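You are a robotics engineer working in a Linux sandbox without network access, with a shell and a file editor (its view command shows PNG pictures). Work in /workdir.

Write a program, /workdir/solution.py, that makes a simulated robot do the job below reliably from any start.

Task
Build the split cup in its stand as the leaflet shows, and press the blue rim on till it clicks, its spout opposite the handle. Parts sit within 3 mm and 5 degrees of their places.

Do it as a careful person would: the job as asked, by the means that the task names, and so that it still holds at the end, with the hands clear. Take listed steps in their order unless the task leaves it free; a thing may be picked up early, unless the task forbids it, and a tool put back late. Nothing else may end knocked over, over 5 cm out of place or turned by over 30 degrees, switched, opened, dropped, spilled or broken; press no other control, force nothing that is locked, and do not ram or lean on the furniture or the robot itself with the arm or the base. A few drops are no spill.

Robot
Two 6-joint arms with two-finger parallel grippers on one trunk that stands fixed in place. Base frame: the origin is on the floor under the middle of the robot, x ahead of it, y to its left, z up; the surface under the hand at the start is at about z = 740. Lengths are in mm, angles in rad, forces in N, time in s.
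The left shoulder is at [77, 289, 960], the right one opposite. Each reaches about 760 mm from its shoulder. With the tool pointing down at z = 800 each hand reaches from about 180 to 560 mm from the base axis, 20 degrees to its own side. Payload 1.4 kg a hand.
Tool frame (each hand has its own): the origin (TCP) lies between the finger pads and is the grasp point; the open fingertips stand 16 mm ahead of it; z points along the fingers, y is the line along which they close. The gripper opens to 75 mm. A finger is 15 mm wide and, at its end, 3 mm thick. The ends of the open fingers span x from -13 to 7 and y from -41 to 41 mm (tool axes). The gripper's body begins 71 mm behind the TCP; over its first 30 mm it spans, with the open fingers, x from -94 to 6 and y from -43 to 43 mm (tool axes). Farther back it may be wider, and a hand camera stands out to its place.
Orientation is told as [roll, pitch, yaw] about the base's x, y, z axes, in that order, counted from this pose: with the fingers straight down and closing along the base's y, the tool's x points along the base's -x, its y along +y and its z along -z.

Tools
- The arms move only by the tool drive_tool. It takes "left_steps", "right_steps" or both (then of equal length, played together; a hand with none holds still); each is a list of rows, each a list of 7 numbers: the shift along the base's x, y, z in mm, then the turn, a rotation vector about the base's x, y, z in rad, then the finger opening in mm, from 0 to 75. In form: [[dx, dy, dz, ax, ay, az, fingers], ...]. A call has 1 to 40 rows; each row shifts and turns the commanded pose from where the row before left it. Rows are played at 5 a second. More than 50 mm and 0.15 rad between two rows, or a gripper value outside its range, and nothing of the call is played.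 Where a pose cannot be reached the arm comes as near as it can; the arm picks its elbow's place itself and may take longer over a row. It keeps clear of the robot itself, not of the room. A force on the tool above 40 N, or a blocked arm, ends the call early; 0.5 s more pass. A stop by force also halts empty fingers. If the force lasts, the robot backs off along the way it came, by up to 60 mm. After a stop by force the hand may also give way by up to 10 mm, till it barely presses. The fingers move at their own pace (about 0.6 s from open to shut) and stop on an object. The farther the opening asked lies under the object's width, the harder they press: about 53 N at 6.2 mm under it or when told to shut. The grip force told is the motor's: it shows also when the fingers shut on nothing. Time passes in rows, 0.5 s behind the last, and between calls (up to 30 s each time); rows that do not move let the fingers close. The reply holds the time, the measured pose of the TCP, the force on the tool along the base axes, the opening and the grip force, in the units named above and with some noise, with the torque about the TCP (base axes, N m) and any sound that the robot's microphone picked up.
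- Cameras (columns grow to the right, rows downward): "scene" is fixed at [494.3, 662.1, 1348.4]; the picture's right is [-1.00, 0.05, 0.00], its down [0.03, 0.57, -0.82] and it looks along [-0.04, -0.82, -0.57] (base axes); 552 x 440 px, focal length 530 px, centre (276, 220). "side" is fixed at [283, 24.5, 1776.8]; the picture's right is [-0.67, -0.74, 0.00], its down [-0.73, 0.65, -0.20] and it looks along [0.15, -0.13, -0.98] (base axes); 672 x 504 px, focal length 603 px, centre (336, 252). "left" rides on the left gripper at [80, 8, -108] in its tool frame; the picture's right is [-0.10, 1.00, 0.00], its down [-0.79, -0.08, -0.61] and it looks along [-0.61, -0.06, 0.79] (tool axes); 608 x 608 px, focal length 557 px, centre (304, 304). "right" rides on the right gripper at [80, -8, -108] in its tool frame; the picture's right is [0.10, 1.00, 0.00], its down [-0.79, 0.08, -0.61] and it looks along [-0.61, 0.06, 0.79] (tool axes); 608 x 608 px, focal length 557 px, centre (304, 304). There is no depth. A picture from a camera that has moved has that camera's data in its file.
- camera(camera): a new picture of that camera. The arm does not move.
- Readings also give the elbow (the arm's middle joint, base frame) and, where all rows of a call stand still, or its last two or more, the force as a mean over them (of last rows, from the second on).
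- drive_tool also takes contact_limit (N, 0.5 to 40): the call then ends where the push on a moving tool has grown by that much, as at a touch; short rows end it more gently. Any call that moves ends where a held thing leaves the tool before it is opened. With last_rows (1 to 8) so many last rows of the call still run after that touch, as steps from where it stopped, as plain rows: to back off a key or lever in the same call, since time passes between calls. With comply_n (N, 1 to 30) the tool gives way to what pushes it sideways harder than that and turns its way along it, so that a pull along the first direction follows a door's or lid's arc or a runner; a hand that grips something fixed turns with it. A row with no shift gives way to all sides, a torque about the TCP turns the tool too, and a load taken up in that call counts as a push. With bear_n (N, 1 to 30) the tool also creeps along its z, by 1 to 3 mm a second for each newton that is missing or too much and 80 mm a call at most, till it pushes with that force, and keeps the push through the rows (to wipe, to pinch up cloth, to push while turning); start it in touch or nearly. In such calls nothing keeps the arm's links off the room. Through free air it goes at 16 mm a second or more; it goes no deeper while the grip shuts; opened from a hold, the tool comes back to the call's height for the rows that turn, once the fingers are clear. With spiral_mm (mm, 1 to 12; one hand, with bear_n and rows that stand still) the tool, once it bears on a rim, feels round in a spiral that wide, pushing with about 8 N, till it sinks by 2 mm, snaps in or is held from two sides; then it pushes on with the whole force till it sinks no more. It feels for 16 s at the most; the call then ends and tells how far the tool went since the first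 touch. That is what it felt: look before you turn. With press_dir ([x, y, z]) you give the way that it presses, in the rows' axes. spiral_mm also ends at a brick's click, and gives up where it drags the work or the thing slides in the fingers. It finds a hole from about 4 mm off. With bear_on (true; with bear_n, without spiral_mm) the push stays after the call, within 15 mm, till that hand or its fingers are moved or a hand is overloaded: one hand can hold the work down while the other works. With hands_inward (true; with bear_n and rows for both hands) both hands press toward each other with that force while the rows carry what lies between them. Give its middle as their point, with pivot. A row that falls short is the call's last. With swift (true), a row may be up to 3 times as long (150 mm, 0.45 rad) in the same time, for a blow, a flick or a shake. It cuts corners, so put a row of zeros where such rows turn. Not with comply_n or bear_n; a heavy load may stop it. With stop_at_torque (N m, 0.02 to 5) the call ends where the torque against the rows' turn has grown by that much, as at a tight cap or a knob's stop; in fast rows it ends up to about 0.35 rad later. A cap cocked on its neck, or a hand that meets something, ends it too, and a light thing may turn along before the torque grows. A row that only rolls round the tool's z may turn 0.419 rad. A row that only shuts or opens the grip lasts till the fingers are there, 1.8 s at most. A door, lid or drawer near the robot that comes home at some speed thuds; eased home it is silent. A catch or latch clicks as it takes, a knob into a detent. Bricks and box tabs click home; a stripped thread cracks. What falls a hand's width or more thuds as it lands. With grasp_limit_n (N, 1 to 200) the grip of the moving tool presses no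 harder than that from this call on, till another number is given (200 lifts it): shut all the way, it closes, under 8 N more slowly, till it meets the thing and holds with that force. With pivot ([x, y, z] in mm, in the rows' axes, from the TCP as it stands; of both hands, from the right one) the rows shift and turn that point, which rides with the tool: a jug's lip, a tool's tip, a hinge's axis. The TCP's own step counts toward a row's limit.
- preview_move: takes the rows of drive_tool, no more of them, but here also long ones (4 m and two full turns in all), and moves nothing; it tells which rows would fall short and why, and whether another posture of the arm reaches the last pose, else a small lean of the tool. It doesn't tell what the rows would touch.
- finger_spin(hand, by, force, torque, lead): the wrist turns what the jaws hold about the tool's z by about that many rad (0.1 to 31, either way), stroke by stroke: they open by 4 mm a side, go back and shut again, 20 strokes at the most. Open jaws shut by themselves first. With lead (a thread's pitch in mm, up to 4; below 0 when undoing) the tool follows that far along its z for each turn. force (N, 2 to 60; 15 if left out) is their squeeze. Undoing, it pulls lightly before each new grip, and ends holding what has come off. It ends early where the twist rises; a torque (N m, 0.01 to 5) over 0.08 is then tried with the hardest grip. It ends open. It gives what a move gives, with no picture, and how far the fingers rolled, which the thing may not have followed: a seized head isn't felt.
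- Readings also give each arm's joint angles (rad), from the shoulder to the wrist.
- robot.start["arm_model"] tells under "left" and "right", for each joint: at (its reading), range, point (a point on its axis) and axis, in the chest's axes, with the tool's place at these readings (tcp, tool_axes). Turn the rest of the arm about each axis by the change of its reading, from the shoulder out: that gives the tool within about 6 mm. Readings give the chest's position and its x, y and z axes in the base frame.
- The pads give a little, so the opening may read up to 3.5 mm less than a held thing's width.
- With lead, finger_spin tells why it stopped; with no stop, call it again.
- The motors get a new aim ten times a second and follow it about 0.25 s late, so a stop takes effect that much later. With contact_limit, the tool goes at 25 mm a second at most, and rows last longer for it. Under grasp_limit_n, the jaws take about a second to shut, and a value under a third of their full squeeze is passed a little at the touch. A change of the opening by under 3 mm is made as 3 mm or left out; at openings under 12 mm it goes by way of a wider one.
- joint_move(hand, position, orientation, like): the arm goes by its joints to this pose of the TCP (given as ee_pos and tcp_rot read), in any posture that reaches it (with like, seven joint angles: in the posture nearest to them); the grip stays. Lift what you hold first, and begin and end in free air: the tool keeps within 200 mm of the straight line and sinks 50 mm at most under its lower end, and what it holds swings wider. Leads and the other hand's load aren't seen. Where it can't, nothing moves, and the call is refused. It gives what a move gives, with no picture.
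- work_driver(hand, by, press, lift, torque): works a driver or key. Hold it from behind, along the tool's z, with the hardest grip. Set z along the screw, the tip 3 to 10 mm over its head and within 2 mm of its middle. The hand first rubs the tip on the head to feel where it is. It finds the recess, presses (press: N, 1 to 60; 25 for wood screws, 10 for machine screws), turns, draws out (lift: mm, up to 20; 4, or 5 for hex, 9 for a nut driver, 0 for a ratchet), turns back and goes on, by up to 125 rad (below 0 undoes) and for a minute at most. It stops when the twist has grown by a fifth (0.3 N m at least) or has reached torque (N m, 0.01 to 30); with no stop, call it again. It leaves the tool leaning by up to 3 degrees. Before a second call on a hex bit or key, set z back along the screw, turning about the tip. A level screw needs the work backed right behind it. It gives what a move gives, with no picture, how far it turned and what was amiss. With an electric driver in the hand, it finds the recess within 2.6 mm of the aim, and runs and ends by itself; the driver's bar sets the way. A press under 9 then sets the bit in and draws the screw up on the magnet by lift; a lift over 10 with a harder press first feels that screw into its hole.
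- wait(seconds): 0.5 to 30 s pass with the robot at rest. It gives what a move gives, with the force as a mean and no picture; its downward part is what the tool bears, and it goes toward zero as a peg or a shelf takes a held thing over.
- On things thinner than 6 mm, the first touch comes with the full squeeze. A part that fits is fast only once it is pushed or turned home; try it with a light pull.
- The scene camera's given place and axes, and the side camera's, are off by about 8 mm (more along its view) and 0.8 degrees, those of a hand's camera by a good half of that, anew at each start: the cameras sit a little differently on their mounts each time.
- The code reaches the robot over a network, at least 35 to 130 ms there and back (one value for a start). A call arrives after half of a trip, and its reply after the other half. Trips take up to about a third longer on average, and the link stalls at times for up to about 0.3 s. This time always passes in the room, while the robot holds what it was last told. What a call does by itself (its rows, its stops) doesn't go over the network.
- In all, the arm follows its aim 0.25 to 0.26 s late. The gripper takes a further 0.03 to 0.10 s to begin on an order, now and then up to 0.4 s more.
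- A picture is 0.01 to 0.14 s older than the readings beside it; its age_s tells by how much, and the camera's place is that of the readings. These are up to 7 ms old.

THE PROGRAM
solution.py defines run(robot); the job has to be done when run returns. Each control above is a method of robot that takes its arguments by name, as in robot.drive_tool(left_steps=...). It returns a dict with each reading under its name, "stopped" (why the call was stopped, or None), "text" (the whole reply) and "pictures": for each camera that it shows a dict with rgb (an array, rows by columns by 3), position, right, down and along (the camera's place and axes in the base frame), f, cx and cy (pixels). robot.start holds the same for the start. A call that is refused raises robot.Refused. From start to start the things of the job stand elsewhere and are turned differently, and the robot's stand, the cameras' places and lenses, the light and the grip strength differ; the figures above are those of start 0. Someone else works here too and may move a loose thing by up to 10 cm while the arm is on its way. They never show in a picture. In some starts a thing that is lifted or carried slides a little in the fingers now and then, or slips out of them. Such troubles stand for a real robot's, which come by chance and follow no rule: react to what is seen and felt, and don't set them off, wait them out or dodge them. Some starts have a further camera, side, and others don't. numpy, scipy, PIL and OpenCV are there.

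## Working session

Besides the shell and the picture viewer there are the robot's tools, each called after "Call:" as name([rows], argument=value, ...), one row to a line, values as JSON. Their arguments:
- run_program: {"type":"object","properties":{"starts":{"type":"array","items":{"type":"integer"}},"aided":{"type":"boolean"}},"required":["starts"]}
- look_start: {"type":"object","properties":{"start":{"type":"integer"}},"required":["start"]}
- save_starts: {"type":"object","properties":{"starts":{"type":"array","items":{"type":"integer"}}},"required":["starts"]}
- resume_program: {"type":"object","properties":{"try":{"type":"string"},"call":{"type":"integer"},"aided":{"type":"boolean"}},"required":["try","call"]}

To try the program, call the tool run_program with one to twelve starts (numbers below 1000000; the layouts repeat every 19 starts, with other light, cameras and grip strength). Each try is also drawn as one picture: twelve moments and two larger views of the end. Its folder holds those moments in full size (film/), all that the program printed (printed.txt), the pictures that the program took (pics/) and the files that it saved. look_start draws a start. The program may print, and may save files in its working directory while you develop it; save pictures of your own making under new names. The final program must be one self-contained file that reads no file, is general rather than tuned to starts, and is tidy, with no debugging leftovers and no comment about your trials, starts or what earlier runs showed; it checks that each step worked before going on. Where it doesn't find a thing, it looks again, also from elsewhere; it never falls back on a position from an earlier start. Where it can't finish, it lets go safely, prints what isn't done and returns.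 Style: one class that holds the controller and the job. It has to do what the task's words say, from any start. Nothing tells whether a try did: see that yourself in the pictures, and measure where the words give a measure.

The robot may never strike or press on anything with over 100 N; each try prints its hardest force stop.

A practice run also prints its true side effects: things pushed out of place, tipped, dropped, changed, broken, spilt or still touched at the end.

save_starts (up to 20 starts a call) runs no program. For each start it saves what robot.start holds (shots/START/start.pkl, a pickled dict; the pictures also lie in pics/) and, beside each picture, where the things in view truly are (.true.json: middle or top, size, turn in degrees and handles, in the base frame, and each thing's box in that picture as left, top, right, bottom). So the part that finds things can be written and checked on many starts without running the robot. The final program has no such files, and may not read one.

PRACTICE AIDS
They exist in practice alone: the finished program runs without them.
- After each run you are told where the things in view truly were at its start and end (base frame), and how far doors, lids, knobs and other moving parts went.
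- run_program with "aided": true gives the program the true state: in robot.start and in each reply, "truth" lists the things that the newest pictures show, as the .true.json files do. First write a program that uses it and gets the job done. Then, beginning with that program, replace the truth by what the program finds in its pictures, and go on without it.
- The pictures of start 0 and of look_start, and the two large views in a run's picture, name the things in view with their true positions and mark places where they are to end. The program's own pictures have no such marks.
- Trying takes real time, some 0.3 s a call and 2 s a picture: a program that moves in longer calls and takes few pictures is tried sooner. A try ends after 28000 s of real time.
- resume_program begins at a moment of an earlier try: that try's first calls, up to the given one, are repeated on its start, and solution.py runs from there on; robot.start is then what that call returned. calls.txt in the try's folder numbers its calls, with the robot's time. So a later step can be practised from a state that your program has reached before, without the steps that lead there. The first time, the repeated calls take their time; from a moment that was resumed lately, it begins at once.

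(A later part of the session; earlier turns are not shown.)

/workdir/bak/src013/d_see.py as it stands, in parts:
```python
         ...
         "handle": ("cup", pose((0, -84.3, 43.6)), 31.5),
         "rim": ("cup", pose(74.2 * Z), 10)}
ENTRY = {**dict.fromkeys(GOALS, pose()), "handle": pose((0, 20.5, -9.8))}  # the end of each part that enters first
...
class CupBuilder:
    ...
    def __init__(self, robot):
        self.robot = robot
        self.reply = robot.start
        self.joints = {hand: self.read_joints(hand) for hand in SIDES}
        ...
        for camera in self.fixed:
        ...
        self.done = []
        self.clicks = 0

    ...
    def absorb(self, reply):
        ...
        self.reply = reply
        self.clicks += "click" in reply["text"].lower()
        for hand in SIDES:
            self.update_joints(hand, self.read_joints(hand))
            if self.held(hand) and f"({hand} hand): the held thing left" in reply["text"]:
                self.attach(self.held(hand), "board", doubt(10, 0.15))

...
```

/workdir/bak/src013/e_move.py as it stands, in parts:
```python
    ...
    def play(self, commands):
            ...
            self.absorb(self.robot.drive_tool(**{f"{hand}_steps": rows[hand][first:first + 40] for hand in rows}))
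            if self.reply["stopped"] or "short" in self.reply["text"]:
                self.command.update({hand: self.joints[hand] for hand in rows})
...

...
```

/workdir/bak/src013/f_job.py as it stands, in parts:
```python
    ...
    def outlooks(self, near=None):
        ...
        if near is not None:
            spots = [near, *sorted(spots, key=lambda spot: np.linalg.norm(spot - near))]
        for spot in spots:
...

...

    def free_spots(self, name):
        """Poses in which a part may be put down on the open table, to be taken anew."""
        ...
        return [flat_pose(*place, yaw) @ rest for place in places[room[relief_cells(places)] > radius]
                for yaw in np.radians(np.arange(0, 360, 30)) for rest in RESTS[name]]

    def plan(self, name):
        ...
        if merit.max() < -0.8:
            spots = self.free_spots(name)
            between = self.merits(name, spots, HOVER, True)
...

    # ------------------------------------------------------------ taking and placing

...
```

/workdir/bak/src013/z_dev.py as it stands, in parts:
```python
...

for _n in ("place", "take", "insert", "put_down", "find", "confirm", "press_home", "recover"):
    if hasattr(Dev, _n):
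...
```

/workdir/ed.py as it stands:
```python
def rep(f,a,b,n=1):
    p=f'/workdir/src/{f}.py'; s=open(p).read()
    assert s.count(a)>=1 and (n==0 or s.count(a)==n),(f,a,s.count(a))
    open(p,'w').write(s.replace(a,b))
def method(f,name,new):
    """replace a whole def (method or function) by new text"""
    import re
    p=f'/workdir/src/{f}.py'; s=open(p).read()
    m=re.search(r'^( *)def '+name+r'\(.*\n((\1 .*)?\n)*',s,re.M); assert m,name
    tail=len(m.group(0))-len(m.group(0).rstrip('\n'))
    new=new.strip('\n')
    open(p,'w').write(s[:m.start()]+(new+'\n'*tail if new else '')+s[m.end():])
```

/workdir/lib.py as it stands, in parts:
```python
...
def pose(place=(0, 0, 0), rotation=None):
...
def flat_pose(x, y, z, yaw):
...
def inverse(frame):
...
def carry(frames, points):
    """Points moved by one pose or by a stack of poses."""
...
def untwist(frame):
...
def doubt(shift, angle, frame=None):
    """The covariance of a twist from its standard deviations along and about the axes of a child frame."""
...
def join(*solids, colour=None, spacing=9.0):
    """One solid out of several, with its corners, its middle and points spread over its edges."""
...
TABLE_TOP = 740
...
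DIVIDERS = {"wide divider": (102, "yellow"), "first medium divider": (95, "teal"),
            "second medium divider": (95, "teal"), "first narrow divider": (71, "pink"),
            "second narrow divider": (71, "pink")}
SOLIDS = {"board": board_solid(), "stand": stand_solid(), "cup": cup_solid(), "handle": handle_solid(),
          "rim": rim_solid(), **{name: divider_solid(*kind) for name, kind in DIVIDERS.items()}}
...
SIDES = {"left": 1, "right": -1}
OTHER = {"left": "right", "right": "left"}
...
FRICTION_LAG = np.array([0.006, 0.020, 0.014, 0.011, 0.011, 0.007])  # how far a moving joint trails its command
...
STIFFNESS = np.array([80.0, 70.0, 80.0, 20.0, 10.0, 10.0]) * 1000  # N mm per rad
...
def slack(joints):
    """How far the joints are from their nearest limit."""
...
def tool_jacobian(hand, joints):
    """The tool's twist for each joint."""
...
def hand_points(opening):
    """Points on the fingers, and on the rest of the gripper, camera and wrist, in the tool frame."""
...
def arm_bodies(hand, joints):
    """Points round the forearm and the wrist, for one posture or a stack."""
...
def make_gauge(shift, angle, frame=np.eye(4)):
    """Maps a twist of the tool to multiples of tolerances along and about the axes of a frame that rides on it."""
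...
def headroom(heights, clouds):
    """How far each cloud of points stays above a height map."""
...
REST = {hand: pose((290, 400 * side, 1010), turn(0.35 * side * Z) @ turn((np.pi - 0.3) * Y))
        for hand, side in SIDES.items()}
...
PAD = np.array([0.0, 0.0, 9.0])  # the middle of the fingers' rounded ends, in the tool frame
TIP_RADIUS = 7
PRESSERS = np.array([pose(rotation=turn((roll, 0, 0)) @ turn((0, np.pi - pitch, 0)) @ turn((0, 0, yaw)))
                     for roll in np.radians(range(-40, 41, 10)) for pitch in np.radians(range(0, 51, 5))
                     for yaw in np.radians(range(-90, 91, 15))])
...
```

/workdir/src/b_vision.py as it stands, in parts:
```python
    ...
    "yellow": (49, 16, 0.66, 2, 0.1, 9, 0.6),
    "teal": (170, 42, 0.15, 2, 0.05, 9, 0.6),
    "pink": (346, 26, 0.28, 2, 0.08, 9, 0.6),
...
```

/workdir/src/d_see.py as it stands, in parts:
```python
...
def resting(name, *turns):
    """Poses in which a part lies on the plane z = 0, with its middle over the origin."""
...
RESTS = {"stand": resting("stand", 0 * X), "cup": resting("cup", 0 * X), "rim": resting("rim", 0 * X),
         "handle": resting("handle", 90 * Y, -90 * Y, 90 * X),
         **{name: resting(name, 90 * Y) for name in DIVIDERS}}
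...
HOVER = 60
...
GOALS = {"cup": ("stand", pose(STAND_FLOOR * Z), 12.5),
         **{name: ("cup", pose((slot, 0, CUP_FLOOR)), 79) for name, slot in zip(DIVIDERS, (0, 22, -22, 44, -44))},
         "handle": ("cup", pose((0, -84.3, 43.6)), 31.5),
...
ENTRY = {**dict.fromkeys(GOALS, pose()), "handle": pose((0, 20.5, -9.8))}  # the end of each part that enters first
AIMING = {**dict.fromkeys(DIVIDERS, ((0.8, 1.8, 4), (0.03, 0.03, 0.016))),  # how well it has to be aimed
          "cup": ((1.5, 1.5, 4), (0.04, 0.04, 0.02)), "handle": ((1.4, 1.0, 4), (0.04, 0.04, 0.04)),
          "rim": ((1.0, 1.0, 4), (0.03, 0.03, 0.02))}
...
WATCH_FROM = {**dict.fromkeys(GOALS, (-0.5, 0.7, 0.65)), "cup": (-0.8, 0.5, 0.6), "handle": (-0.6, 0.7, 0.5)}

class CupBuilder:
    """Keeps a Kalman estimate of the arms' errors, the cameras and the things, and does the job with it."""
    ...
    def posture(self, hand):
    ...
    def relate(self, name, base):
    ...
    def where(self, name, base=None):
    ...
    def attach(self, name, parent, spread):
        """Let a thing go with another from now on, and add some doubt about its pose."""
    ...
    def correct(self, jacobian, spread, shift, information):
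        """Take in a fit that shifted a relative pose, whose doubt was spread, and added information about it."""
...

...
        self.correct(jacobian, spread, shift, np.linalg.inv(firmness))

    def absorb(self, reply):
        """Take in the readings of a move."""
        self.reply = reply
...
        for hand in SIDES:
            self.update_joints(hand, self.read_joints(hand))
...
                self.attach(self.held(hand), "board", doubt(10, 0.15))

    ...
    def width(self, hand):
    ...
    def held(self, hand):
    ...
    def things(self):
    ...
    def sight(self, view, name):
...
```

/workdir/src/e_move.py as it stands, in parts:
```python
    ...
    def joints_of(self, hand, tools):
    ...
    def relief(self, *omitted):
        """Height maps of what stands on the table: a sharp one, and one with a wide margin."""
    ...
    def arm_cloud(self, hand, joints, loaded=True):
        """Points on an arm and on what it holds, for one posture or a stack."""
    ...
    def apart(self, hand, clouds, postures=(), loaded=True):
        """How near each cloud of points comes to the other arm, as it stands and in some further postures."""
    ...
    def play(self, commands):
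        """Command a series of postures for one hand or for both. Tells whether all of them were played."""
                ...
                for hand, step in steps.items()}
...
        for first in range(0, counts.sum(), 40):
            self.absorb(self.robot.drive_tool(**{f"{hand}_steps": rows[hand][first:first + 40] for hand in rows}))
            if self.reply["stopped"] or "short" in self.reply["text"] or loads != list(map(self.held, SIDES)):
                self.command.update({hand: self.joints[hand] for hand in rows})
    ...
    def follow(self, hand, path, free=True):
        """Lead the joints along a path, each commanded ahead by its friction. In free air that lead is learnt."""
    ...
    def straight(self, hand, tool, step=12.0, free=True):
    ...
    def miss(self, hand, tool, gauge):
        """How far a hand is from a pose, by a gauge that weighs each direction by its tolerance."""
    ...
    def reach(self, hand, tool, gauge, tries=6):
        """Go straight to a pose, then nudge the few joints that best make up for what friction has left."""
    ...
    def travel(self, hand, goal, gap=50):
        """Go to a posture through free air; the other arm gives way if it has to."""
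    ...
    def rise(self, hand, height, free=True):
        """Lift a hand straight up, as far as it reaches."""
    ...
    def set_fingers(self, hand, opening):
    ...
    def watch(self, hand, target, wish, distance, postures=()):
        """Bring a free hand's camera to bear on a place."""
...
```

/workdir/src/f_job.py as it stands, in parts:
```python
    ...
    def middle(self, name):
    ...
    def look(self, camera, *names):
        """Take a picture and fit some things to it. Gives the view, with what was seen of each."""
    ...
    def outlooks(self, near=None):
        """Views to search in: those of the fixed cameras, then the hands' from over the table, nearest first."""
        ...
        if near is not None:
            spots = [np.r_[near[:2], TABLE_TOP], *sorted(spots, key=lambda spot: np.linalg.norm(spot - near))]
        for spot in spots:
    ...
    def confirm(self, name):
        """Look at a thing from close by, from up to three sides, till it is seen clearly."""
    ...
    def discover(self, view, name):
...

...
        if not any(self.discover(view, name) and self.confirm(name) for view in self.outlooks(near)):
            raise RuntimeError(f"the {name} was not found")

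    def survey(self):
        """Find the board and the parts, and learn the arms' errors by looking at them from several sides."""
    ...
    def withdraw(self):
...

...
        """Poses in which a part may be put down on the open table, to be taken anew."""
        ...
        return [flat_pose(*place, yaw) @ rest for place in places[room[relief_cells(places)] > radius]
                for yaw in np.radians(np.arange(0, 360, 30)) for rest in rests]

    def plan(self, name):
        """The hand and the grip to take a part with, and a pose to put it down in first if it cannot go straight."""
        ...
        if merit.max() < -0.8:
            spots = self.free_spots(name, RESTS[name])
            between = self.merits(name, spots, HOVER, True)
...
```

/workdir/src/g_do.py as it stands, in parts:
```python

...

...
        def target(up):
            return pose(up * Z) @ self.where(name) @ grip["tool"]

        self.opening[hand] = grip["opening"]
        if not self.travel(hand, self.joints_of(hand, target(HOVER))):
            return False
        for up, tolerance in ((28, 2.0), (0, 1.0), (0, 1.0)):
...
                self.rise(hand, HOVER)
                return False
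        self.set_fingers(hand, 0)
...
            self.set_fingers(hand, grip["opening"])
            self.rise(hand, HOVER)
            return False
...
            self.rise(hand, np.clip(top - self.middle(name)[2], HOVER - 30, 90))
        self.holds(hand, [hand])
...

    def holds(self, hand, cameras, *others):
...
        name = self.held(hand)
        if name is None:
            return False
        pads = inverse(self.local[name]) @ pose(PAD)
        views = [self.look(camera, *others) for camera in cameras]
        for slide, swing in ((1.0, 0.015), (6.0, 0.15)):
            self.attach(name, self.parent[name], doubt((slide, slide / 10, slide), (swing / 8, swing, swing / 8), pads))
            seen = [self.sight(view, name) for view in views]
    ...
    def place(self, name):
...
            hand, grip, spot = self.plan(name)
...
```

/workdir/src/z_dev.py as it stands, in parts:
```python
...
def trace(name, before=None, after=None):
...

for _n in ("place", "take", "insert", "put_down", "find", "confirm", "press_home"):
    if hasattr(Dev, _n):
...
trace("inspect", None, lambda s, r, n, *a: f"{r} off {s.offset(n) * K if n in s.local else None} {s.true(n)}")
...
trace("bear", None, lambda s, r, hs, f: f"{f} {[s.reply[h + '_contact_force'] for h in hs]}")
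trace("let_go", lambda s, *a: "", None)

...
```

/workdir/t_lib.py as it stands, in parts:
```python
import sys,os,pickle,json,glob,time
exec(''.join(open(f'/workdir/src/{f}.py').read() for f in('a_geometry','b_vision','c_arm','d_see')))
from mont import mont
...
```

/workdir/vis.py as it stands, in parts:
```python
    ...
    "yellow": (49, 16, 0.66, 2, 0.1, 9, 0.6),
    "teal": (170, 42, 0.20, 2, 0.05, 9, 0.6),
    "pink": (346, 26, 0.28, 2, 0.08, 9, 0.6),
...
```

```bash
cd /workdir && cp -r src bak/src013 && cat > /tmp/e.py <<'EOF'
import sys; sys.path.insert(0,'/workdir')
from ed import *
rep('d_see','"rim": ("cup", pose(74.2 * Z), 10)}','"rim": ("cup", pose(76.5 * Z), 8)}')
rep('d_see','WATCH_FROM =','''PLAY = {**dict.fromkeys(DIVIDERS, (1.8, 3, 2.2, 0.05, 0.035, 0.035)),  # how far off it may seem while it sits right
        "cup": (2.6, 2.6, 3, 0.035, 0.035, 0.04), "handle": (3, 3.2, 2.5, 0.075, 0.06, 0.06),
        "rim": (3.6, 3.6, 4.5, 0.07, 0.07, 0.06)}
PRESS_AT = {**dict.fromkeys(DIVIDERS, {"left": (0, 0, 105)}), "handle": {"left": (0, 4, 36)},
            "rim": {"right": (65.5, 0, 12.8), "left": (-65.5, 0, 12.8)}}
WATCH_FROM =''')
rep('d_see','self.clicks += "click" in reply["text"].lower()','self.clicked |= "click" in reply["text"] or "snap" in reply["text"]')
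rep('d_see','self.clicks = 0','self.clicked = False\n        self.grips = {}')
rep('d_see','''            if self.held(hand) and f"({hand} hand): the held thing left" in reply["text"]:''',
'''            if self.held(hand) and (self.width(hand) < 0.5 or f"({hand} hand): the held thing left" in reply["text"]):''')
rep('d_see','''    def absorb(self, reply):''','''    def expect(self, name, frame, firmness):
        """Take in that what holds a thing keeps it near a pose, within a covariance."""
        jacobian, spread = self.relate(name, self.parent[name])[1], self.spread(name, self.parent[name])
        shift = spread @ np.linalg.solve(spread + firmness, untwist(inverse(self.local[name]) @ frame))
        self.correct(jacobian, spread, shift, np.linalg.inv(firmness))

    def absorb(self, reply):''')
s=open('src/f_job.py').read()
i=s.index('    # ------------------------------------------------------------ taking and placing')
open('src/f_job.py','w').write(s[:i].rstrip('\n')+'\n')
open('src/g_do.py','w').write('''
    # ------------------------------------------------------------ taking and putting down

    def take(self, name, hand, grip, trust):
        """Grip a part and lift it. Unless it is trusted to be there, it has to show on the way. Tells if it is held."""
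        def target(up):
            return pose(up * Z) @ self.where(name) @ grip["tool"]

        self.opening[hand] = grip["opening"]
        if not self.travel(hand, self.joints_of(hand, target(HOVER))):
            return False
        for up, tolerance in ((28, 2.0), (0, 1.0), (0, 1.0)):
            trust = self.look(hand, name)["seen"][name] or trust
            gauge = make_gauge(np.array([2.5, 1.2, 2.0]) * tolerance, 0.04, pose(PAD))
            if not (trust and self.reach(hand, target(up), gauge)):
                self.rise(hand, HOVER)
                return False
        self.set_fingers(hand, 0)
        if not max(grip["width"] - 4.5, 0.5) < self.width(hand) < grip["width"] + 4:
            self.set_fingers(hand, grip["opening"])
            self.rise(hand, HOVER)
            return False
        self.grips[hand], pads = grip, grip["tool"] @ pose(PAD)
        self.attach(name, f"{hand} tool", doubt((1, 3, 1), (0.04, 0.02, 0.05), pads))
        flatness = 1 if grip["width"] < 3 else 4
        self.expect(name, inverse(grip["tool"]), flatness ** 2 * doubt((50, 0.4, 50), (0.01, 1, 0.01), pads))
        top = self.where("board")[2, 3] + 172 if name in DIVIDERS else 0
        if self.rise(hand, 30, free=False):
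            self.rise(hand, np.clip(top - self.middle(name)[2], HOVER - 30, 90))
        self.holds(hand, [hand])
        return self.held(hand) == name

    def holds(self, hand, cameras, *others):
        """Look at how a hand holds its part, which may have slid, and at other things. Tells whether it was seen."""
        name = self.held(hand)
        if name is None:
            return False
        pads = inverse(self.local[name]) @ pose(PAD)
        views = [self.look(camera, *others) for camera in cameras]
        for slide, swing in ((1.0, 0.015), (6.0, 0.15)):
            self.attach(name, self.parent[name], doubt((slide, slide / 10, slide), (swing / 8, swing, swing / 8), pads))
            seen = [self.sight(view, name) for view in views]
            if False not in seen:
                break
        return any(seen)

    def let_go(self, hand, parent):
        """Open the fingers just enough, and draw them off the part."""
        name, grip = self.held(hand), self.grips[hand]
        self.follow(hand, [self.joints[hand]], free=False)
        if name:
            self.attach(name, parent, doubt((2.5, 2.5, 6), 0.04, pose(SOLIDS[name]["middle"])))
        self.set_fingers(hand, max(grip["width"] + 9, 13))
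        self.straight(hand, self.where(f"{hand} tool") @ pose(30 * grip["away"] @ grip["tool"][:3, :3]), 8, free=False)
        self.rise(hand, HOVER - 25)

    def put_down(self, name, hand, spot):
        def target(up):
            return pose(up * Z) @ spot @ inverse(self.local[name])

        if self.travel(hand, self.joints_of(hand, target(HOVER))):
            self.holds(hand, [hand])
            if self.held(hand) and self.reach(hand, target(10), make_gauge(4, 0.03)):
                self.straight(hand, target(-2), 6, free=False)
                self.let_go(hand, "board")

    def set_aside(self, hand):
        """Put what a hand still holds down on the open table, turned as it is."""
        name = self.held(hand)
        spots = self.free_spots(name, resting(name, np.degrees(untwist(self.where(name))[3:])))
        spare = slack(self.joints_of(hand, np.array(spots) @ inverse(self.local[name])))
        for index in np.argsort(-spare)[:3]:
            if self.held(hand):
                self.put_down(name, hand, spots[index])
        if self.held(hand):
            raise RuntimeError(f"the {name} could not be put down")

    # ------------------------------------------------------------ fitting the parts

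    def offset(self, name):
        """How far a part is from its place, as a twist in the axes of that place."""
        parent, goal, _ = GOALS[name]
        return untwist(inverse(goal @ ENTRY[name]) @ self.where(name, parent) @ ENTRY[name])

    def sits(self, name, above=0.0):
        """Whether a part is in its place, or on its way in and no more than so far above it."""
        return (np.abs(self.offset(name)) < np.add(PLAY[name], np.multiply(above > 0, (0, 0, above, 0.04, 0.04, 0)))).all()

    def jostle(self):
        """Allow for the play of the cup in its stand after a touch."""
        if self.parent["cup"] == "stand":
            self.attach("cup", "stand", doubt((0.5, 0.5, 0.05), (0.001, 0.001, 0.015)))

    def insert(self, name, hand):
        """Lower a held part into its place, steering by both hands' cameras. On its way down it squares the cup."""
        parent, goal, depth = GOALS[name]
        other, entered = OTHER[hand], max(depth - 14, 0)

        def target(up):
            skew = self.offset("cup")[5] if parent == "cup" and up < entered - 5 else 0
            return self.where(parent) @ flat_pose(0, 0, up, -skew) @ goal @ inverse(self.local[name])

        def gauge(scale):
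            return make_gauge(*(scale * np.array(part) for part in AIMING[name]), self.local[name] @ ENTRY[name])

        def seen():
            self.jostle()
            return self.holds(hand, cameras, *dict.fromkeys(("stand", parent)))

        def aim(up):
            for _ in range(4):
                self.reach(hand, target(up), gauge(1))
                if not seen():
                    return False
                if np.linalg.norm(self.miss(hand, target(up), gauge(1.4))) < 1:
                    break
            return True

        postures = [self.joints_of(hand, target(up)) for up in (0, depth + 25)]
        mouth = (self.where(parent) @ pose(depth * Z) @ goal @ ENTRY[name])[:3, 3]
        if self.apart(other, self.arm_cloud(other, self.joints[other]), postures) < 55:
            self.travel(other, self.joints_of(other, REST[other]))
        if not self.travel(hand, postures[-1]):
            return
        watching = self.watch(other, mouth, np.multiply(WATCH_FROM[name], (1, SIDES[other], 1)), 240, postures)
        cameras = [other, hand] if watching else [hand, *self.fixed]
        if not seen():
            return
        for _ in range(5):
            if not (self.held(hand) and aim(depth + 7)):
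                return
            self.straight(hand, target(entered - 2), 5, free=False)
            if not seen():
                return
            if self.sits(name, entered + 3):
                break
            self.straight(hand, target(depth + 10), 8, free=False)
        else:
            return
        for up in np.linspace(entered, 0, 1 + int(np.ceil(entered / 25)))[1:]:
            if self.held(hand):
                self.straight(hand, target(up), 7, free=False)
        if name == "handle" and seen():
            aim(2)
        self.let_go(hand, parent)

    def presser(self, hand, name, place):
        """The axes in which a hand's shut fingertips can best press down on a place on a part, or None."""
        tools = pose(place + TIP_RADIUS * Z) @ PRESSERS @ pose(-PAD)
        joints = self.joints_of(hand, tools)
        spare = np.minimum(slack(joints), slack(self.joints_of(hand, pose(40 * Z) @ tools)))
        sharp, wide = self.relief(name)
        fingers, body = hand_points(6)
        bulk = np.concatenate([carry(tools, body), *arm_bodies(hand, joints)], 1)
        aside = ((bulk[..., 1] - self.where("cup")[1, 3]) * SIDES[hand]).min(1)
        merit = -tools[:, 2, 2] - 0.5 * np.exp(-np.abs(spare) / 0.1) + 0.005 * np.minimum(aside, 40)
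        usable = (spare > 0.04) & (headroom(wide, bulk) > 10) & (headroom(sharp, carry(tools, fingers)) > 0)
        return tools[usable][merit[usable].argmax(), :3, :3] if usable.any() else None

    def poise(self, hand, name, point, sink):
        """Set a hand's shut fingertips on a point of a part, and lower them so much farther."""
        def target(up):
            return pose(carry(self.where(name), point) + (TIP_RADIUS + up) * Z, axes) @ pose(-PAD)

        axes = self.presser(hand, name, carry(self.where(name), point))
        self.opening[hand] = 0
        if axes is None or not self.travel(hand, self.joints_of(hand, target(40)), gap=25):
            return False
        for up in (12, 8):
            self.look(hand, name)
            self.reach(hand, target(up), make_gauge((1.2, 1.2, 4), 0.1, pose(PAD, axes.T)))
        return self.straight(hand, target(-sink), 4, free=False)

    def bear(self, hands, force):
        """Command the joints so far ahead that their springs push each hand's fingertips down with a force."""
        commands = {}
        for hand in hands:
            push = -force * self.where(f"{hand} tool")[2, :3]
            strain = tool_jacobian(hand, self.posture(hand)).T @ np.r_[push, np.cross(PAD, push)] / STIFFNESS
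            command = self.joints[hand] + strain + np.clip(strain, -FRICTION_LAG, FRICTION_LAG)
            commands[hand] = np.linspace(self.command[hand], command, 5)[1:]
        return self.play(commands)

    def press_home(self, name):
        """Push a part down into its place; the rim at both ends at once, harder and harder till it clicks."""
        points = PRESS_AT[name]
        sink = 1 if name == "rim" else self.offset(name)[2]
        if all(self.poise(hand, name, point, sink) for hand, point in points.items()):
            for force in (5, 9, 13, 17, 21, 26) if name == "rim" else (5,):
                if self.clicked or not self.bear(points, force):
                    break
            self.bear(points, 0)
        for hand in points:
            self.rise(hand, HOVER)
        self.attach(name, self.parent[name], doubt((1.5, 1.5, 2 + abs(sink)), 0.03, pose(SOLIDS[name]["middle"])))

    def inspect(self, name):
        """Look at a part in or near its place with both hands' cameras. Tells whether it was seen there."""
        self.jostle()
        seen = [self.look(hand, *dict.fromkeys(("stand", "cup", name)))["seen"][name] for hand in SIDES]
        return any(seen) and self.sits(name, GOALS[name][2])

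    def place(self, name):
        """Bring a part into its place, taking it anew wherever it ends up instead."""
        trust = self.clicked = False
        for _ in range(12):
            hand, grip, spot = self.plan(name)
            if self.take(name, hand, grip, trust):
                if spot is None:
                    self.insert(name, hand)
                else:
                    self.put_down(name, hand, spot)
            if self.held(hand):
                self.set_aside(hand)
            for _ in range(4):
                if not (self.sits(name, GOALS[name][2]) and self.inspect(name)):
                    break
                self.attach(name, GOALS[name][0], 0.0)
                if self.clicked if name == "rim" else self.sits(name):
                    if name == "cup":
                        self.expect(name, GOALS[name][1], doubt((0.8, 0.8, 0.3), (0.002, 0.002, 0.05)))
                    return
                if name in PRESS_AT:
                    self.press_home(name)
            before = self.middle(name)
            if not self.confirm(name):
                self.find(name, before)
            trust = np.linalg.norm(self.middle(name) - before) < 3
        raise RuntimeError(f"the {name} could not be put in its place")

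    def build(self):
        """Do the job; where that fails, put down what is held and tell what is left."""
        try:
            self.survey()
            for name in GOALS:
                self.place(name)
                self.done.append(name)
        except (RuntimeError, self.robot.Refused) as trouble:
            print(f"Stopped: {trouble}. Not in place: {', '.join(name for name in GOALS if name not in self.done)}.")
        try:
            for hand in filter(self.held, SIDES):
                self.set_aside(hand)
            self.withdraw()
        except (RuntimeError, self.robot.Refused) as trouble:
            print(f"The hands are not clear: {trouble}.")


def run(robot):
    CupBuilder(robot).build()
''')
method('f_job','find','''
    def find(self, name, near=None):
        """Find a thing anew, looking first near a place if one is given."""
        if not any(self.discover(view, name) and self.confirm(name) for view in self.outlooks(near)):
            raise RuntimeError(f"the {name} was not found")
''')
rep('f_job','spots = [near, *sorted','spots = [np.r_[near[:2], TABLE_TOP], *sorted')
rep('f_job','def free_spots(self, name):','def free_spots(self, name, rests):')
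rep('f_job','for rest in RESTS[name]]','for rest in rests]')
rep('f_job','self.free_spots(name)','self.free_spots(name, RESTS[name])')
rep('b_vision','"teal": (170, 42, 0.20,','"teal": (170, 42, 0.15,')
rep('e_move','''        for first in range(0, counts.sum(), 40):''','''        loads = list(map(self.held, SIDES))
        for first in range(0, counts.sum(), 40):''')
rep('e_move','''or "short" in self.reply["text"]:''','''or "short" in self.reply["text"] or loads != list(map(self.held, SIDES)):''')
rep('z_dev','"press_home", "recover"','"press_home"')
rep('z_dev','trace("let_go"','trace("set_aside", lambda s, *a: "", None)\ntrace("bear", None, lambda s, r, hs, f: f"{f} {[s.reply[h + \'_contact_force\'] for h in hs]}")\ntrace("let_go"')
EOF
python /tmp/e.py && python build.py dev && cat list.txt | cut -c1-220
```

```text
== 0 True [310.3, 116.8, 968.6] [255.4, -468.8, 966.0] [ 494.3  662.1 1348.4] 530.2 (440, 552, 3) 556.9 (608, 608, 3) [0.1, 0.1, 959.9]
    cup handle [554.0, 231.0, 772.0] [16.0, 47.0, 72.0] -113.0 90 [749.0, 796.0]
    cup stand [505.0, -35.0, 763.0] [170.0, 145.0, 29.0] -90.0 0 [749.0, 778.0]
    medium divider [470.0, -345.0, 801.0] [2.0, 95.0, 105.0] -90.0 0 [749.0, 854.0]
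    medium divider [470.0, -185.0, 801.0] [2.0, 95.0, 105.0] -90.0 0 [749.0, 854.0]
    narrow divider [470.0, -267.0, 801.0] [2.0, 71.0, 105.0] -90.0 2 [749.0, 854.0]
    narrow divider [470.0, -227.0, 801.0] [2.0, 71.0, 105.0] -90.0 2 [749.0, 854.0]
    split cup [525.0, 148.0, 791.0] [135.0, 125.0, 85.0] 0.0 0 [749.0, 834.0]
    split cup board [555.0, -35.0, 777.0] [820.0, 330.0, 75.0] -90.0 0 [740.0, 815.0]
    spout rim [630.0, -241.0, 765.0] [144.0, 146.0, 31.0] 0.0 0 [749.0, 780.0]
    wide divider [470.0, -305.0, 801.0] [2.0, 102.0, 105.0] -90.0 0 [749.0, 854.0]
== 1 True [263.1, 78.7, 1012.0] [247.0, -481.0, 965.6] [ 622.9  578.7 1524.8] 490.9 (440, 552, 3) 556.9 (608, 608, 3) [0.1, 0.3, 959.8]
    cup handle [417.0, 269.0, 757.0] [16.0, 47.0, 72.0] -123.0 90 [749.0, 765.0]
    cup stand [505.0, -85.0, 763.0] [170.0, 145.0, 29.0] -90.0 0 [749.0, 778.0]
    medium divider [470.0, -395.0, 801.0] [2.0, 95.0, 105.0] -90.0 0 [749.0, 854.0]
    medium divider [470.0, -235.0, 801.0] [2.0, 95.0, 105.0] -90.0 0 [749.0, 854.0]
    narrow divider [470.0, -317.0, 801.0] [2.0, 71.0, 105.0] -90.0 2 [749.0, 854.0]
    narrow divider [470.0, -277.0, 801.0] [2.0, 71.0, 105.0] -90.0 2 [749.0, 854.0]
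    split cup [607.0, 126.0, 791.0] [135.0, 125.0, 85.0] 3.0 0 [749.0, 834.0]
    split cup board [555.0, -85.0, 777.0] [820.0, 330.0, 75.0] -90.0 0 [740.0, 815.0]
    spout rim [630.0, -291.0, 765.0] [144.0, 146.0, 31.0] 0.0 0 [749.0, 780.0]
    wide divider [470.0, -355.0, 801.0] [2.0, 102.0, 105.0] -90.0 0 [749.0, 854.0]
== 2 True [312.0, 111.1, 969.3] [263.5, -459.1, 964.8] [ 747.2  408.  1566.7] 455.6 (440, 552, 3) 556.9 (608, 608, 3) [-0.1, 0.1, 960.1]
    cup handle [334.0, 157.0, 748.0] [16.0, 47.0, 72.0] 145.0 90 [740.0, 756.0]
    cup stand [505.0, 15.0, 763.0] [170.0, 145.0, 29.0] -90.0 0 [749.0, 778.0]
    medium divider [470.0, -295.0, 801.0] [2.0, 95.0, 105.0] -90.0 0 [749.0, 854.0]
    medium divider [470.0, -135.0, 801.0] [2.0, 95.0, 105.0] -90.0 0 [749.0, 854.0]
    narrow divider [470.0, -217.0, 801.0] [2.0, 71.0, 105.0] -90.0 2 [749.0, 854.0]
    narrow divider [470.0, -177.0, 801.0] [2.0, 71.0, 105.0] -90.0 2 [749.0, 854.0]
    split cup [602.0, 211.0, 791.0] [135.0, 125.0, 85.0] -110.0 0 [749.0, 834.0]
    split cup board [555.0, 15.0, 777.0] [820.0, 330.0, 75.0] -90.0 0 [740.0, 815.0]
    spout rim [630.0, -191.0, 765.0] [144.0, 146.0, 31.0] 0.0 0 [749.0, 780.0]
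    wide divider [470.0, -255.0, 801.0] [2.0, 102.0, 105.0] -90.0 0 [749.0, 854.0]
== 3 True [316.9, 97.1, 969.4] [233.7, -494.4, 1001.5] [ 318.5 -602.6 1682.1] 431.3 (440, 552, 3) 556.9 (608, 608, 3) [-0.0, 0.1, 960.1]
    cup handle [487.0, 233.0, 772.0] [16.0, 47.0, 72.0] -176.0 90 [749.0, 796.0]
    cup stand [505.0, -135.0, 763.0] [170.0, 145.0, 29.0] -90.0 0 [749.0, 778.0]
    medium divider [470.0, -445.0, 801.0] [2.0, 95.0, 105.0] -90.0 0 [749.0, 854.0]
    medium divider [470.0, -285.0, 801.0] [2.0, 95.0, 105.0] -90.0 0 [749.0, 854.0]
    narrow divider [470.0, -367.0, 801.0] [2.0, 71.0, 105.0] -90.0 2 [749.0, 854.0]
    narrow divider [470.0, -327.0, 801.0] [2.0, 71.0, 105.0] -90.0 2 [749.0, 854.0]
    split cup [522.0, 82.0, 791.0] [135.0, 125.0, 85.0] 94.0 0 [749.0, 834.0]
    split cup board [555.0, -135.0, 777.0] [820.0, 330.0, 75.0] -90.0 0 [740.0, 815.0]
    spout rim [630.0, -341.0, 765.0] [144.0, 146.0, 31.0] 0.0 0 [749.0, 780.0]
    wide divider [470.0, -405.0, 801.0] [2.0, 102.0, 105.0] -90.0 0 [749.0, 854.0]
== 4 True [293.6, 161.0, 1003.7] [276.6, -440.3, 964.9] [ 571.1  879.7 1814. ] 604.4 (440, 552, 3) 556.9 (608, 608, 3) [0.1, -0.1, 960.1]
    cup handle [476.0, 370.0, 757.0] [16.0, 47.0, 72.0] -49.0 90 [749.0, 765.0]
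    cup stand [505.0, 15.0, 763.0] [170.0, 145.0, 29.0] -90.0 0 [749.0, 778.0]
    medium divider [470.0, -295.0, 801.0] [2.0, 95.0, 105.0] -90.0 0 [749.0, 854.0]
    medium divider [470.0, -135.0, 801.0] [2.0, 95.0, 105.0] -90.0 0 [749.0, 854.0]
    narrow divider [470.0, -217.0, 801.0] [2.0, 71.0, 105.0] -90.0 2 [749.0, 854.0]
    narrow divider [470.0, -177.0, 801.0] [2.0, 71.0, 105.0] -90.0 2 [749.0, 854.0]
    split cup [549.0, 207.0, 791.0] [135.0, 125.0, 85.0] 10.0 0 [749.0, 834.0]
    split cup board [555.0, 15.0, 777.0] [820.0, 330.0, 75.0] -90.0 0 [740.0, 815.0]
    spout rim [616.0, -171.0, 765.0] [144.0, 146.0, 31.0] -88.0 0 [749.0, 780.0]
    wide divider [470.0, -255.0, 801.0] [2.0, 102.0, 105.0] -90.0 0 [749.0, 854.0]
== 5 True [303.8, 131.9, 969.0] [264.2, -465.2, 964.8] [-128.1  553.4 1863.2] 604.4 (440, 552, 3) 556.9 (608, 608, 3) [0.1, -0.1, 960.1]
    cup handle [471.0, 332.0, 757.0] [16.0, 47.0, 72.0] -48.0 90 [749.0, 765.0]
    cup stand [505.0, -35.0, 763.0] [170.0, 145.0, 29.0] -90.0 0 [749.0, 778.0]
    medium divider [470.0, -345.0, 801.0] [2.0, 95.0, 105.0] -90.0 0 [749.0, 854.0]
    medium divider [470.0, -185.0, 801.0] [2.0, 95.0, 105.0] -90.0 0 [749.0, 854.0]
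    narrow divider [470.0, -266.0, 801.0] [2.0, 71.0, 105.0] -90.0 2 [749.0, 854.0]
    narrow divider [470.0, -226.0, 801.0] [2.0, 71.0, 105.0] -90.0 2 [749.0, 854.0]
    split cup [566.0, 150.0, 791.0] [135.0, 125.0, 85.0] -2.0 0 [749.0, 834.0]
    split cup board [555.0, -35.0, 777.0] [820.0, 330.0, 75.0] -90.0 0 [740.0, 815.0]
    spout rim [630.0, -241.0, 765.0] [144.0, 146.0, 31.0] 0.0 0 [749.0, 780.0]
    wide divider [470.0, -305.0, 801.0] [2.0, 102.0, 105.0] -90.0 0 [749.0, 854.0]
== 6 True [305.6, 132.8, 968.8] [272.3, -446.8, 966.1] [ 235.3  672.9 1441.5] 482.8 (440, 552, 3) 556.9 (608, 608, 3) [-0.1, 0.1, 959.9]
    cup handle [484.0, 331.0, 757.0] [16.0, 47.0, 72.0] -25.0 90 [749.0, 765.0]
    cup stand [555.0, 15.0, 763.0] [170.0, 145.0, 29.0] -90.0 0 [749.0, 778.0]
    medium divider [520.0, -295.0, 801.0] [2.0, 95.0, 105.0] -90.0 0 [749.0, 854.0]
    medium divider [520.0, -135.0, 801.0] [2.0, 95.0, 105.0] -90.0 0 [749.0, 854.0]
    narrow divider [520.0, -216.0, 801.0] [2.0, 71.0, 105.0] -90.0 2 [749.0, 854.0]
    narrow divider [520.0, -176.0, 801.0] [2.0, 71.0, 105.0] -90.0 2 [749.0, 854.0]
    split cup [575.0, 198.0, 791.0] [135.0, 125.0, 85.0] 0.0 0 [749.0, 834.0]
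    split cup board [605.0, 15.0, 777.0] [820.0, 330.0, 75.0] -90.0 0 [740.0, 815.0]
    spout rim [680.0, -191.0, 765.0] [144.0, 146.0, 31.0] 0.0 0 [749.0, 780.0]
    wide divider [520.0, -255.0, 801.0] [2.0, 102.0, 105.0] -90.0 0 [749.0, 854.0]
== 7 True [309.9, 118.1, 969.5] [255.1, -476.3, 966.4] [ 812.9  469.4 1455.3] 494.6 (440, 552, 3) 556.9 (608, 608, 3) [-0.1, 0.1, 960.0]
    cup handle [405.0, 204.0, 757.0] [16.0, 47.0, 72.0] 33.0 90 [749.0, 765.0]
    cup stand [505.0, -35.0, 763.0] [170.0, 145.0, 29.0] -90.0 0 [749.0, 778.0]
    medium divider [470.0, -345.0, 801.0] [2.0, 95.0, 105.0] -90.0 0 [749.0, 854.0]
    medium divider [470.0, -185.0, 801.0] [2.0, 95.0, 105.0] -90.0 0 [749.0, 854.0]
    narrow divider [470.0, -267.0, 801.0] [2.0, 71.0, 105.0] -90.0 2 [749.0, 854.0]
    narrow divider [470.0, -227.0, 801.0] [2.0, 71.0, 105.0] -90.0 2 [749.0, 854.0]
    split cup [520.0, 172.0, 791.0] [135.0, 125.0, 85.0] -15.0 0 [749.0, 834.0]
    split cup board [555.0, -35.0, 777.0] [820.0, 330.0, 75.0] -90.0 0 [740.0, 815.0]
    spout rim [619.0, -260.0, 765.0] [144.0, 146.0, 31.0] -167.0 0 [749.0, 780.0]
    wide divider [470.0, -305.0, 801.0] [2.0, 102.0, 105.0] -90.0 0 [749.0, 854.0]
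== 8 True [340.9, 198.2, 968.0] [276.0, -446.8, 966.2] [ 698.   563.  1476.5] 500.2 (440, 552, 3) 556.9 (608, 608, 3) [-0.2, -0.1, 960.0]
    cup handle [362.0, 182.0, 748.0] [16.0, 47.0, 72.0] -155.0 90 [740.0, 756.0]
    cup stand [505.0, 65.0, 763.0] [170.0, 145.0, 29.0] -90.0 0 [749.0, 778.0]
    medium divider [470.0, -245.0, 801.0] [2.0, 95.0, 105.0] -90.0 0 [749.0, 854.0]
    medium divider [470.0, -85.0, 801.0] [2.0, 95.0, 105.0] -90.0 0 [749.0, 854.0]
    narrow divider [470.0, -167.0, 801.0] [2.0, 71.0, 105.0] -90.0 2 [749.0, 854.0]
    narrow divider [470.0, -127.0, 801.0] [2.0, 71.0, 105.0] -90.0 2 [749.0, 854.0]
    split cup [603.0, 245.0, 791.0] [135.0, 125.0, 85.0] -76.0 0 [749.0, 834.0]
    split cup board [555.0, 65.0, 777.0] [820.0, 330.0, 75.0] -90.0 0 [740.0, 815.0]
    spout rim [627.0, -121.0, 765.0] [144.0, 146.0, 31.0] 87.0 0 [749.0, 780.0]
    wide divider [470.0, -205.0, 801.0] [2.0, 102.0, 105.0] -90.0 0 [749.0, 854.0]
== 9 True [297.3, 155.3, 991.4] [260.8, -468.6, 965.9] [ 307.9 -598.9 1651.8] 536.7 (440, 552, 3) 556.9 (608, 608, 3) [0.1, 0.1, 960.1]
    cup handle [415.0, 246.0, 757.0] [16.0, 47.0, 72.0] 57.0 90 [749.0, 765.0]
    cup stand [505.0, -35.0, 763.0] [170.0, 145.0, 29.0] -90.0 0 [749.0, 778.0]
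    medium divider [470.0, -345.0, 801.0] [2.0, 95.0, 105.0] -90.0 0 [749.0, 854.0]
    medium divider [470.0, -185.0, 801.0] [2.0, 95.0, 105.0] -90.0 0 [749.0, 854.0]
    narrow divider [470.0, -267.0, 801.0] [2.0, 71.0, 105.0] -90.0 2 [749.0, 854.0]
    narrow divider [470.0, -227.0, 801.0] [2.0, 71.0, 105.0] -90.0 2 [749.0, 854.0]
    split cup [557.0, 193.0, 791.0] [135.0, 125.0, 85.0] -160.0 0 [749.0, 834.0]
    split cup board [555.0, -35.0, 777.0] [820.0, 330.0, 75.0] -90.0 0 [740.0, 815.0]
    spout rim [630.0, -241.0, 765.0] [144.0, 146.0, 31.0] 0.0 0 [749.0, 780.0]
    wide divider [470.0, -305.0, 801.0] [2.0, 102.0, 105.0] -90.0 0 [749.0, 854.0]
== 10 True [330.4, 216.9, 995.0] [280.0, -436.3, 966.4] [ 591.9  792.1 1475.3] 447.7 (440, 552, 3) 556.9 (608, 608, 3) [-0.0, -0.2, 959.8]
    cup handle [459.0, 462.0, 748.0] [16.0, 47.0, 72.0] 64.0 90 [740.0, 756.0]
    cup stand [505.0, 15.0, 763.0] [170.0, 145.0, 29.0] -90.0 0 [749.0, 778.0]
    medium divider [470.0, -295.0, 801.0] [2.0, 95.0, 105.0] -90.0 0 [749.0, 854.0]
    medium divider [470.0, -135.0, 801.0] [2.0, 95.0, 105.0] -90.0 0 [749.0, 854.0]
    narrow divider [470.0, -216.0, 801.0] [2.0, 71.0, 105.0] -90.0 2 [749.0, 854.0]
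    narrow divider [470.0, -176.0, 801.0] [2.0, 71.0, 105.0] -90.0 2 [749.0, 854.0]
    split cup [555.0, 196.0, 791.0] [135.0, 125.0, 85.0] -21.0 0 [749.0, 834.0]
    split cup board [555.0, 15.0, 777.0] [820.0, 330.0, 75.0] -90.0 0 [740.0, 815.0]
    spout rim [630.0, -191.0, 765.0] [144.0, 146.0, 31.0] 0.0 0 [749.0, 780.0]
    wide divider [470.0, -255.0, 801.0] [2.0, 102.0, 105.0] -90.0 0 [749.0, 854.0]
== 11 True [331.7, 213.7, 968.3] [278.1, -438.8, 966.9] [ 306.3 -492.2 1701.2] 495.0 (440, 552, 3) 556.9 (608, 608, 3) [0.2, -0.1, 960.1]
    cup handle [513.0, 427.0, 757.0] [16.0, 47.0, 72.0] -57.0 90 [749.0, 765.0]
    cup stand [555.0, 15.0, 763.0] [170.0, 145.0, 29.0] -90.0 0 [749.0, 778.0]
    medium divider [520.0, -295.0, 801.0] [2.0, 95.0, 105.0] -90.0 0 [749.0, 854.0]
    medium divider [520.0, -135.0, 801.0] [2.0, 95.0, 105.0] -90.0 0 [749.0, 854.0]
    narrow divider [520.0, -217.0, 801.0] [2.0, 71.0, 105.0] -90.0 2 [749.0, 854.0]
    narrow divider [520.0, -177.0, 801.0] [2.0, 71.0, 105.0] -90.0 2 [749.0, 854.0]
    split cup [581.0, 228.0, 791.0] [135.0, 125.0, 85.0] -19.0 0 [749.0, 834.0]
    split cup board [605.0, 15.0, 777.0] [820.0, 330.0, 75.0] -90.0 0 [740.0, 815.0]
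    spout rim [680.0, -191.0, 765.0] [144.0, 146.0, 31.0] 0.0 0 [749.0, 780.0]
    wide divider [520.0, -255.0, 801.0] [2.0, 102.0, 105.0] -90.0 0 [749.0, 854.0]
== 12 True [311.0, 116.2, 990.0] [244.9, -486.1, 965.9] [ 201.2 -702.  1528.2] 574.8 (440, 552, 3) 556.9 (608, 608, 3) [-0.1, -0.1, 960.0]
    cup handle [482.0, 212.0, 757.0] [16.0, 47.0, 72.0] -76.0 90 [749.0, 765.0]
    cup stand [555.0, -85.0, 763.0] [170.0, 145.0, 29.0] -90.0 0 [749.0, 778.0]
    medium divider [520.0, -395.0, 801.0] [2.0, 95.0, 105.0] -90.0 0 [749.0, 854.0]
    medium divider [520.0, -235.0, 801.0] [2.0, 95.0, 105.0] -90.0 0 [749.0, 854.0]
    narrow divider [520.0, -317.0, 801.0] [2.0, 71.0, 105.0] -90.0 2 [749.0, 854.0]
    narrow divider [520.0, -277.0, 801.0] [2.0, 71.0, 105.0] -90.0 2 [749.0, 854.0]
    split cup [645.0, 121.0, 791.0] [135.0, 125.0, 85.0] -1.0 0 [749.0, 834.0]
    split cup board [605.0, -85.0, 777.0] [820.0, 330.0, 75.0] -90.0 0 [740.0, 815.0]
    spout rim [680.0, -291.0, 765.0] [144.0, 146.0, 31.0] 0.0 0 [749.0, 780.0]
    wide divider [520.0, -355.0, 801.0] [2.0, 102.0, 105.0] -90.0 0 [749.0, 854.0]
== 13 True [262.6, 64.4, 970.7] [251.3, -478.8, 999.1] [ 278.7  684.2 1438.3] 503.6 (440, 552, 3) 556.9 (608, 608, 3) [-0.1, 0.0, 960.1]
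    cup handle [565.0, 318.0, 757.0] [16.0, 47.0, 72.0] -79.0 90 [749.0, 765.0]
    cup stand [555.0, -85.0, 763.0] [170.0, 145.0, 29.0] -90.0 0 [749.0, 778.0]
    medium divider [520.0, -395.0, 801.0] [2.0, 95.0, 105.0] -90.0 0 [749.0, 854.0]
    medium divider [520.0, -235.0, 801.0] [2.0, 95.0, 105.0] -90.0 0 [749.0, 854.0]
    narrow divider [520.0, -317.0, 801.0] [2.0, 71.0, 105.0] -90.0 2 [749.0, 854.0]
    narrow divider [520.0, -277.0, 801.0] [2.0, 71.0, 105.0] -90.0 2 [749.0, 854.0]
    split cup [643.0, 100.0, 791.0] [135.0, 125.0, 85.0] -11.0 0 [749.0, 834.0]
    split cup board [605.0, -85.0, 777.0] [820.0, 330.0, 75.0] -90.0 0 [740.0, 815.0]
    spout rim [680.0, -291.0, 765.0] [144.0, 146.0, 31.0] 0.0 0 [749.0, 780.0]
    wide divider [520.0, -355.0, 801.0] [2.0, 102.0, 105.0] -90.0 0 [749.0, 854.0]
== 14 True [263.0, 63.1, 969.8] [247.0, -478.7, 966.3] [ 229.  -576.8 1638.2] 519.0 (440, 552, 3) 556.9 (608, 608, 3) [-0.0, -0.1, 960.0]
    cup handle [497.0, 297.0, 757.0] [16.0, 47.0, 72.0] 104.0 90 [749.0, 765.0]
    cup stand [505.0, -85.0, 763.0] [170.0, 145.0, 29.0] -90.0 0 [749.0, 778.0]
    medium divider [470.0, -395.0, 801.0] [2.0, 95.0, 105.0] -90.0 0 [749.0, 854.0]
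    medium divider [470.0, -235.0, 801.0] [2.0, 95.0, 105.0] -90.0 0 [749.0, 854.0]
    narrow divider [470.0, -316.0, 801.0] [2.0, 71.0, 105.0] -90.0 2 [749.0, 854.0]
    narrow divider [470.0, -276.0, 801.0] [2.0, 71.0, 105.0] -90.0 2 [749.0, 854.0]
    split cup [608.0, 111.0, 791.0] [135.0, 125.0, 85.0] -176.0 0 [749.0, 834.0]
    split cup board [555.0, -85.0, 777.0] [820.0, 330.0, 75.0] -90.0 0 [740.0, 815.0]
    spout rim [630.0, -291.0, 765.0] [144.0, 146.0, 31.0] 0.0 0 [749.0, 780.0]
    wide divider [470.0, -355.0, 801.0] [2.0, 102.0, 105.0] -90.0 0 [749.0, 854.0]
== 15 True [311.6, 127.4, 968.3] [244.0, -486.5, 966.2] [ 284.7 -615.5 1638.7] 524.7 (440, 552, 3) 556.9 (608, 608, 3) [0.1, -0.1, 960.1]
    cup handle [427.0, 219.0, 757.0] [16.0, 47.0, 72.0] -126.0 90 [749.0, 765.0]
    cup stand [505.0, -85.0, 763.0] [170.0, 145.0, 29.0] -90.0 0 [749.0, 778.0]
    medium divider [470.0, -395.0, 801.0] [2.0, 95.0, 105.0] -90.0 0 [749.0, 854.0]
    medium divider [470.0, -235.0, 801.0] [2.0, 95.0, 105.0] -90.0 0 [749.0, 854.0]
    narrow divider [470.0, -317.0, 801.0] [2.0, 71.0, 105.0] -90.0 2 [749.0, 854.0]
    narrow divider [470.0, -277.0, 801.0] [2.0, 71.0, 105.0] -90.0 2 [749.0, 854.0]
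    split cup [557.0, 129.0, 791.0] [135.0, 125.0, 85.0] 10.0 0 [749.0, 834.0]
    split cup board [555.0, -85.0, 777.0] [820.0, 330.0, 75.0] -90.0 0 [740.0, 815.0]
    spout rim [630.0, -291.0, 765.0] [144.0, 146.0, 31.0] 0.0 0 [749.0, 780.0]
    wide divider [470.0, -355.0, 801.0] [2.0, 102.0, 105.0] -90.0 0 [749.0, 854.0]
== 16 True [268.3, 51.4, 969.1] [237.2, -490.6, 992.4] [ 213.4  813.7 1660.7] 604.4 (440, 552, 3) 556.9 (608, 608, 3) [0.1, 0.0, 960.1]
    cup handle [434.0, 180.0, 757.0] [16.0, 47.0, 72.0] -51.0 90 [749.0, 765.0]
    cup stand [505.0, -85.0, 763.0] [170.0, 145.0, 29.0] -90.0 0 [749.0, 778.0]
    medium divider [470.0, -395.0, 801.0] [2.0, 95.0, 105.0] -90.0 0 [749.0, 854.0]
    medium divider [470.0, -235.0, 801.0] [2.0, 95.0, 105.0] -90.0 0 [749.0, 854.0]
    narrow divider [470.0, -317.0, 801.0] [2.0, 71.0, 105.0] -90.0 2 [749.0, 854.0]
    narrow divider [470.0, -277.0, 801.0] [2.0, 71.0, 105.0] -90.0 2 [749.0, 854.0]
    split cup [577.0, 96.0, 791.0] [135.0, 125.0, 85.0] 97.0 0 [749.0, 834.0]
    split cup board [555.0, -85.0, 777.0] [820.0, 330.0, 75.0] -90.0 0 [740.0, 815.0]
    spout rim [630.0, -291.0, 765.0] [144.0, 146.0, 31.0] 0.0 0 [749.0, 780.0]
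    wide divider [470.0, -355.0, 801.0] [2.0, 102.0, 105.0] -90.0 0 [749.0, 854.0]
== 17 True [306.3, 128.0, 1004.2] [247.1, -480.6, 972.3] [ 747.5  580.5 1483.3] 495.4 (440, 552, 3) 556.9 (608, 608, 3) [-0.0, 0.0, 960.0]
    cup handle [489.0, 255.0, 757.0] [16.0, 47.0, 72.0] -62.0 90 [749.0, 765.0]
    cup stand [555.0, -85.0, 763.0] [170.0, 145.0, 29.0] -90.0 0 [749.0, 778.0]
    medium divider [520.0, -395.0, 801.0] [2.0, 95.0, 105.0] -90.0 0 [749.0, 854.0]
    medium divider [520.0, -235.0, 801.0] [2.0, 95.0, 105.0] -90.0 0 [749.0, 854.0]
    narrow divider [520.0, -316.0, 801.0] [2.0, 71.0, 105.0] -90.0 2 [749.0, 854.0]
    narrow divider [520.0, -276.0, 801.0] [2.0, 71.0, 105.0] -90.0 2 [749.0, 854.0]
    split cup [623.0, 134.0, 791.0] [135.0, 125.0, 85.0] -170.0 0 [749.0, 834.0]
    spout rim [680.0, -271.0, 765.0] [144.0, 146.0, 31.0] -100.0 0 [749.0, 780.0]
    wide divider [520.0, -355.0, 801.0] [2.0, 102.0, 105.0] -90.0 0 [749.0, 854.0]
== 18 True [301.1, 141.6, 968.9] [257.9, -466.6, 965.9] [ 663.9  617.8 1448.2] 490.9 (440, 552, 3) 556.9 (608, 608, 3) [-0.1, -0.0, 960.1]
    cup handle [432.0, 271.0, 757.0] [16.0, 47.0, 72.0] -53.0 90 [749.0, 765.0]
    cup stand [505.0, -35.0, 763.0] [170.0, 145.0, 29.0] -90.0 0 [749.0, 778.0]
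    medium divider [470.0, -345.0, 801.0] [2.0, 95.0, 105.0] -90.0 0 [749.0, 854.0]
    medium divider [470.0, -185.0, 801.0] [2.0, 95.0, 105.0] -90.0 0 [749.0, 854.0]
    narrow divider [470.0, -266.0, 801.0] [2.0, 71.0, 105.0] -90.0 2 [749.0, 854.0]
    narrow divider [470.0, -226.0, 801.0] [2.0, 71.0, 105.0] -90.0 2 [749.0, 854.0]
    split cup [578.0, 154.0, 791.0] [135.0, 125.0, 85.0] -100.0 0 [749.0, 834.0]
    split cup board [555.0, -35.0, 777.0] [820.0, 330.0, 75.0] -90.0 0 [740.0, 815.0]
    spout rim [630.0, -241.0, 765.0] [144.0, 146.0, 31.0] 0.0 0 [749.0, 780.0]
    wide divider [470.0, -305.0, 801.0] [2.0, 102.0, 105.0] -90.0 0 [749.0, 854.0]
== 19 True [259.7, 78.6, 1006.7] [258.2, -471.7, 1011.2] [ 787.3  747.  1755.7] 604.4 (440, 552, 3) 556.9 (608, 608, 3) [-0.1, -0.2, 959.8]
    cup handle [554.0, 231.0, 772.0] [16.0, 47.0, 72.0] -113.0 90 [749.0, 796.0]
    cup stand [505.0, -35.0, 763.0] [170.0, 145.0, 29.0] -90.0 0 [749.0, 778.0]
    medium divider [470.0, -345.0, 801.0] [2.0, 95.0, 105.0] -90.0 0 [749.0, 854.0]
    medium divider [470.0, -185.0, 801.0] [2.0, 95.0, 105.0] -90.0 0 [749.0, 854.0]
    narrow divider [470.0, -267.0, 801.0] [2.0, 71.0, 105.0] -90.0 2 [749.0, 854.0]
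    narrow divider [470.0, -227.0, 801.0] [2.0, 71.0, 105.0] -90.0 2 [749.0, 854.0]
    split cup [525.0, 148.0, 791.0] [135.0, 125.0, 85.0] 0.0 0 [749.0, 834.0]
    split cup board [555.0, -35.0, 777.0] [820.0, 330.0, 75.0] -90.0 0 [740.0, 815.0]
    spout rim [630.0, -241.0, 765.0] [144.0, 146.0, 31.0] 0.0 0 [749.0, 780.0]
    wide divider [470.0, -305.0, 801.0] [2.0, 102.0, 105.0] -90.0 0 [749.0, 854.0]
```

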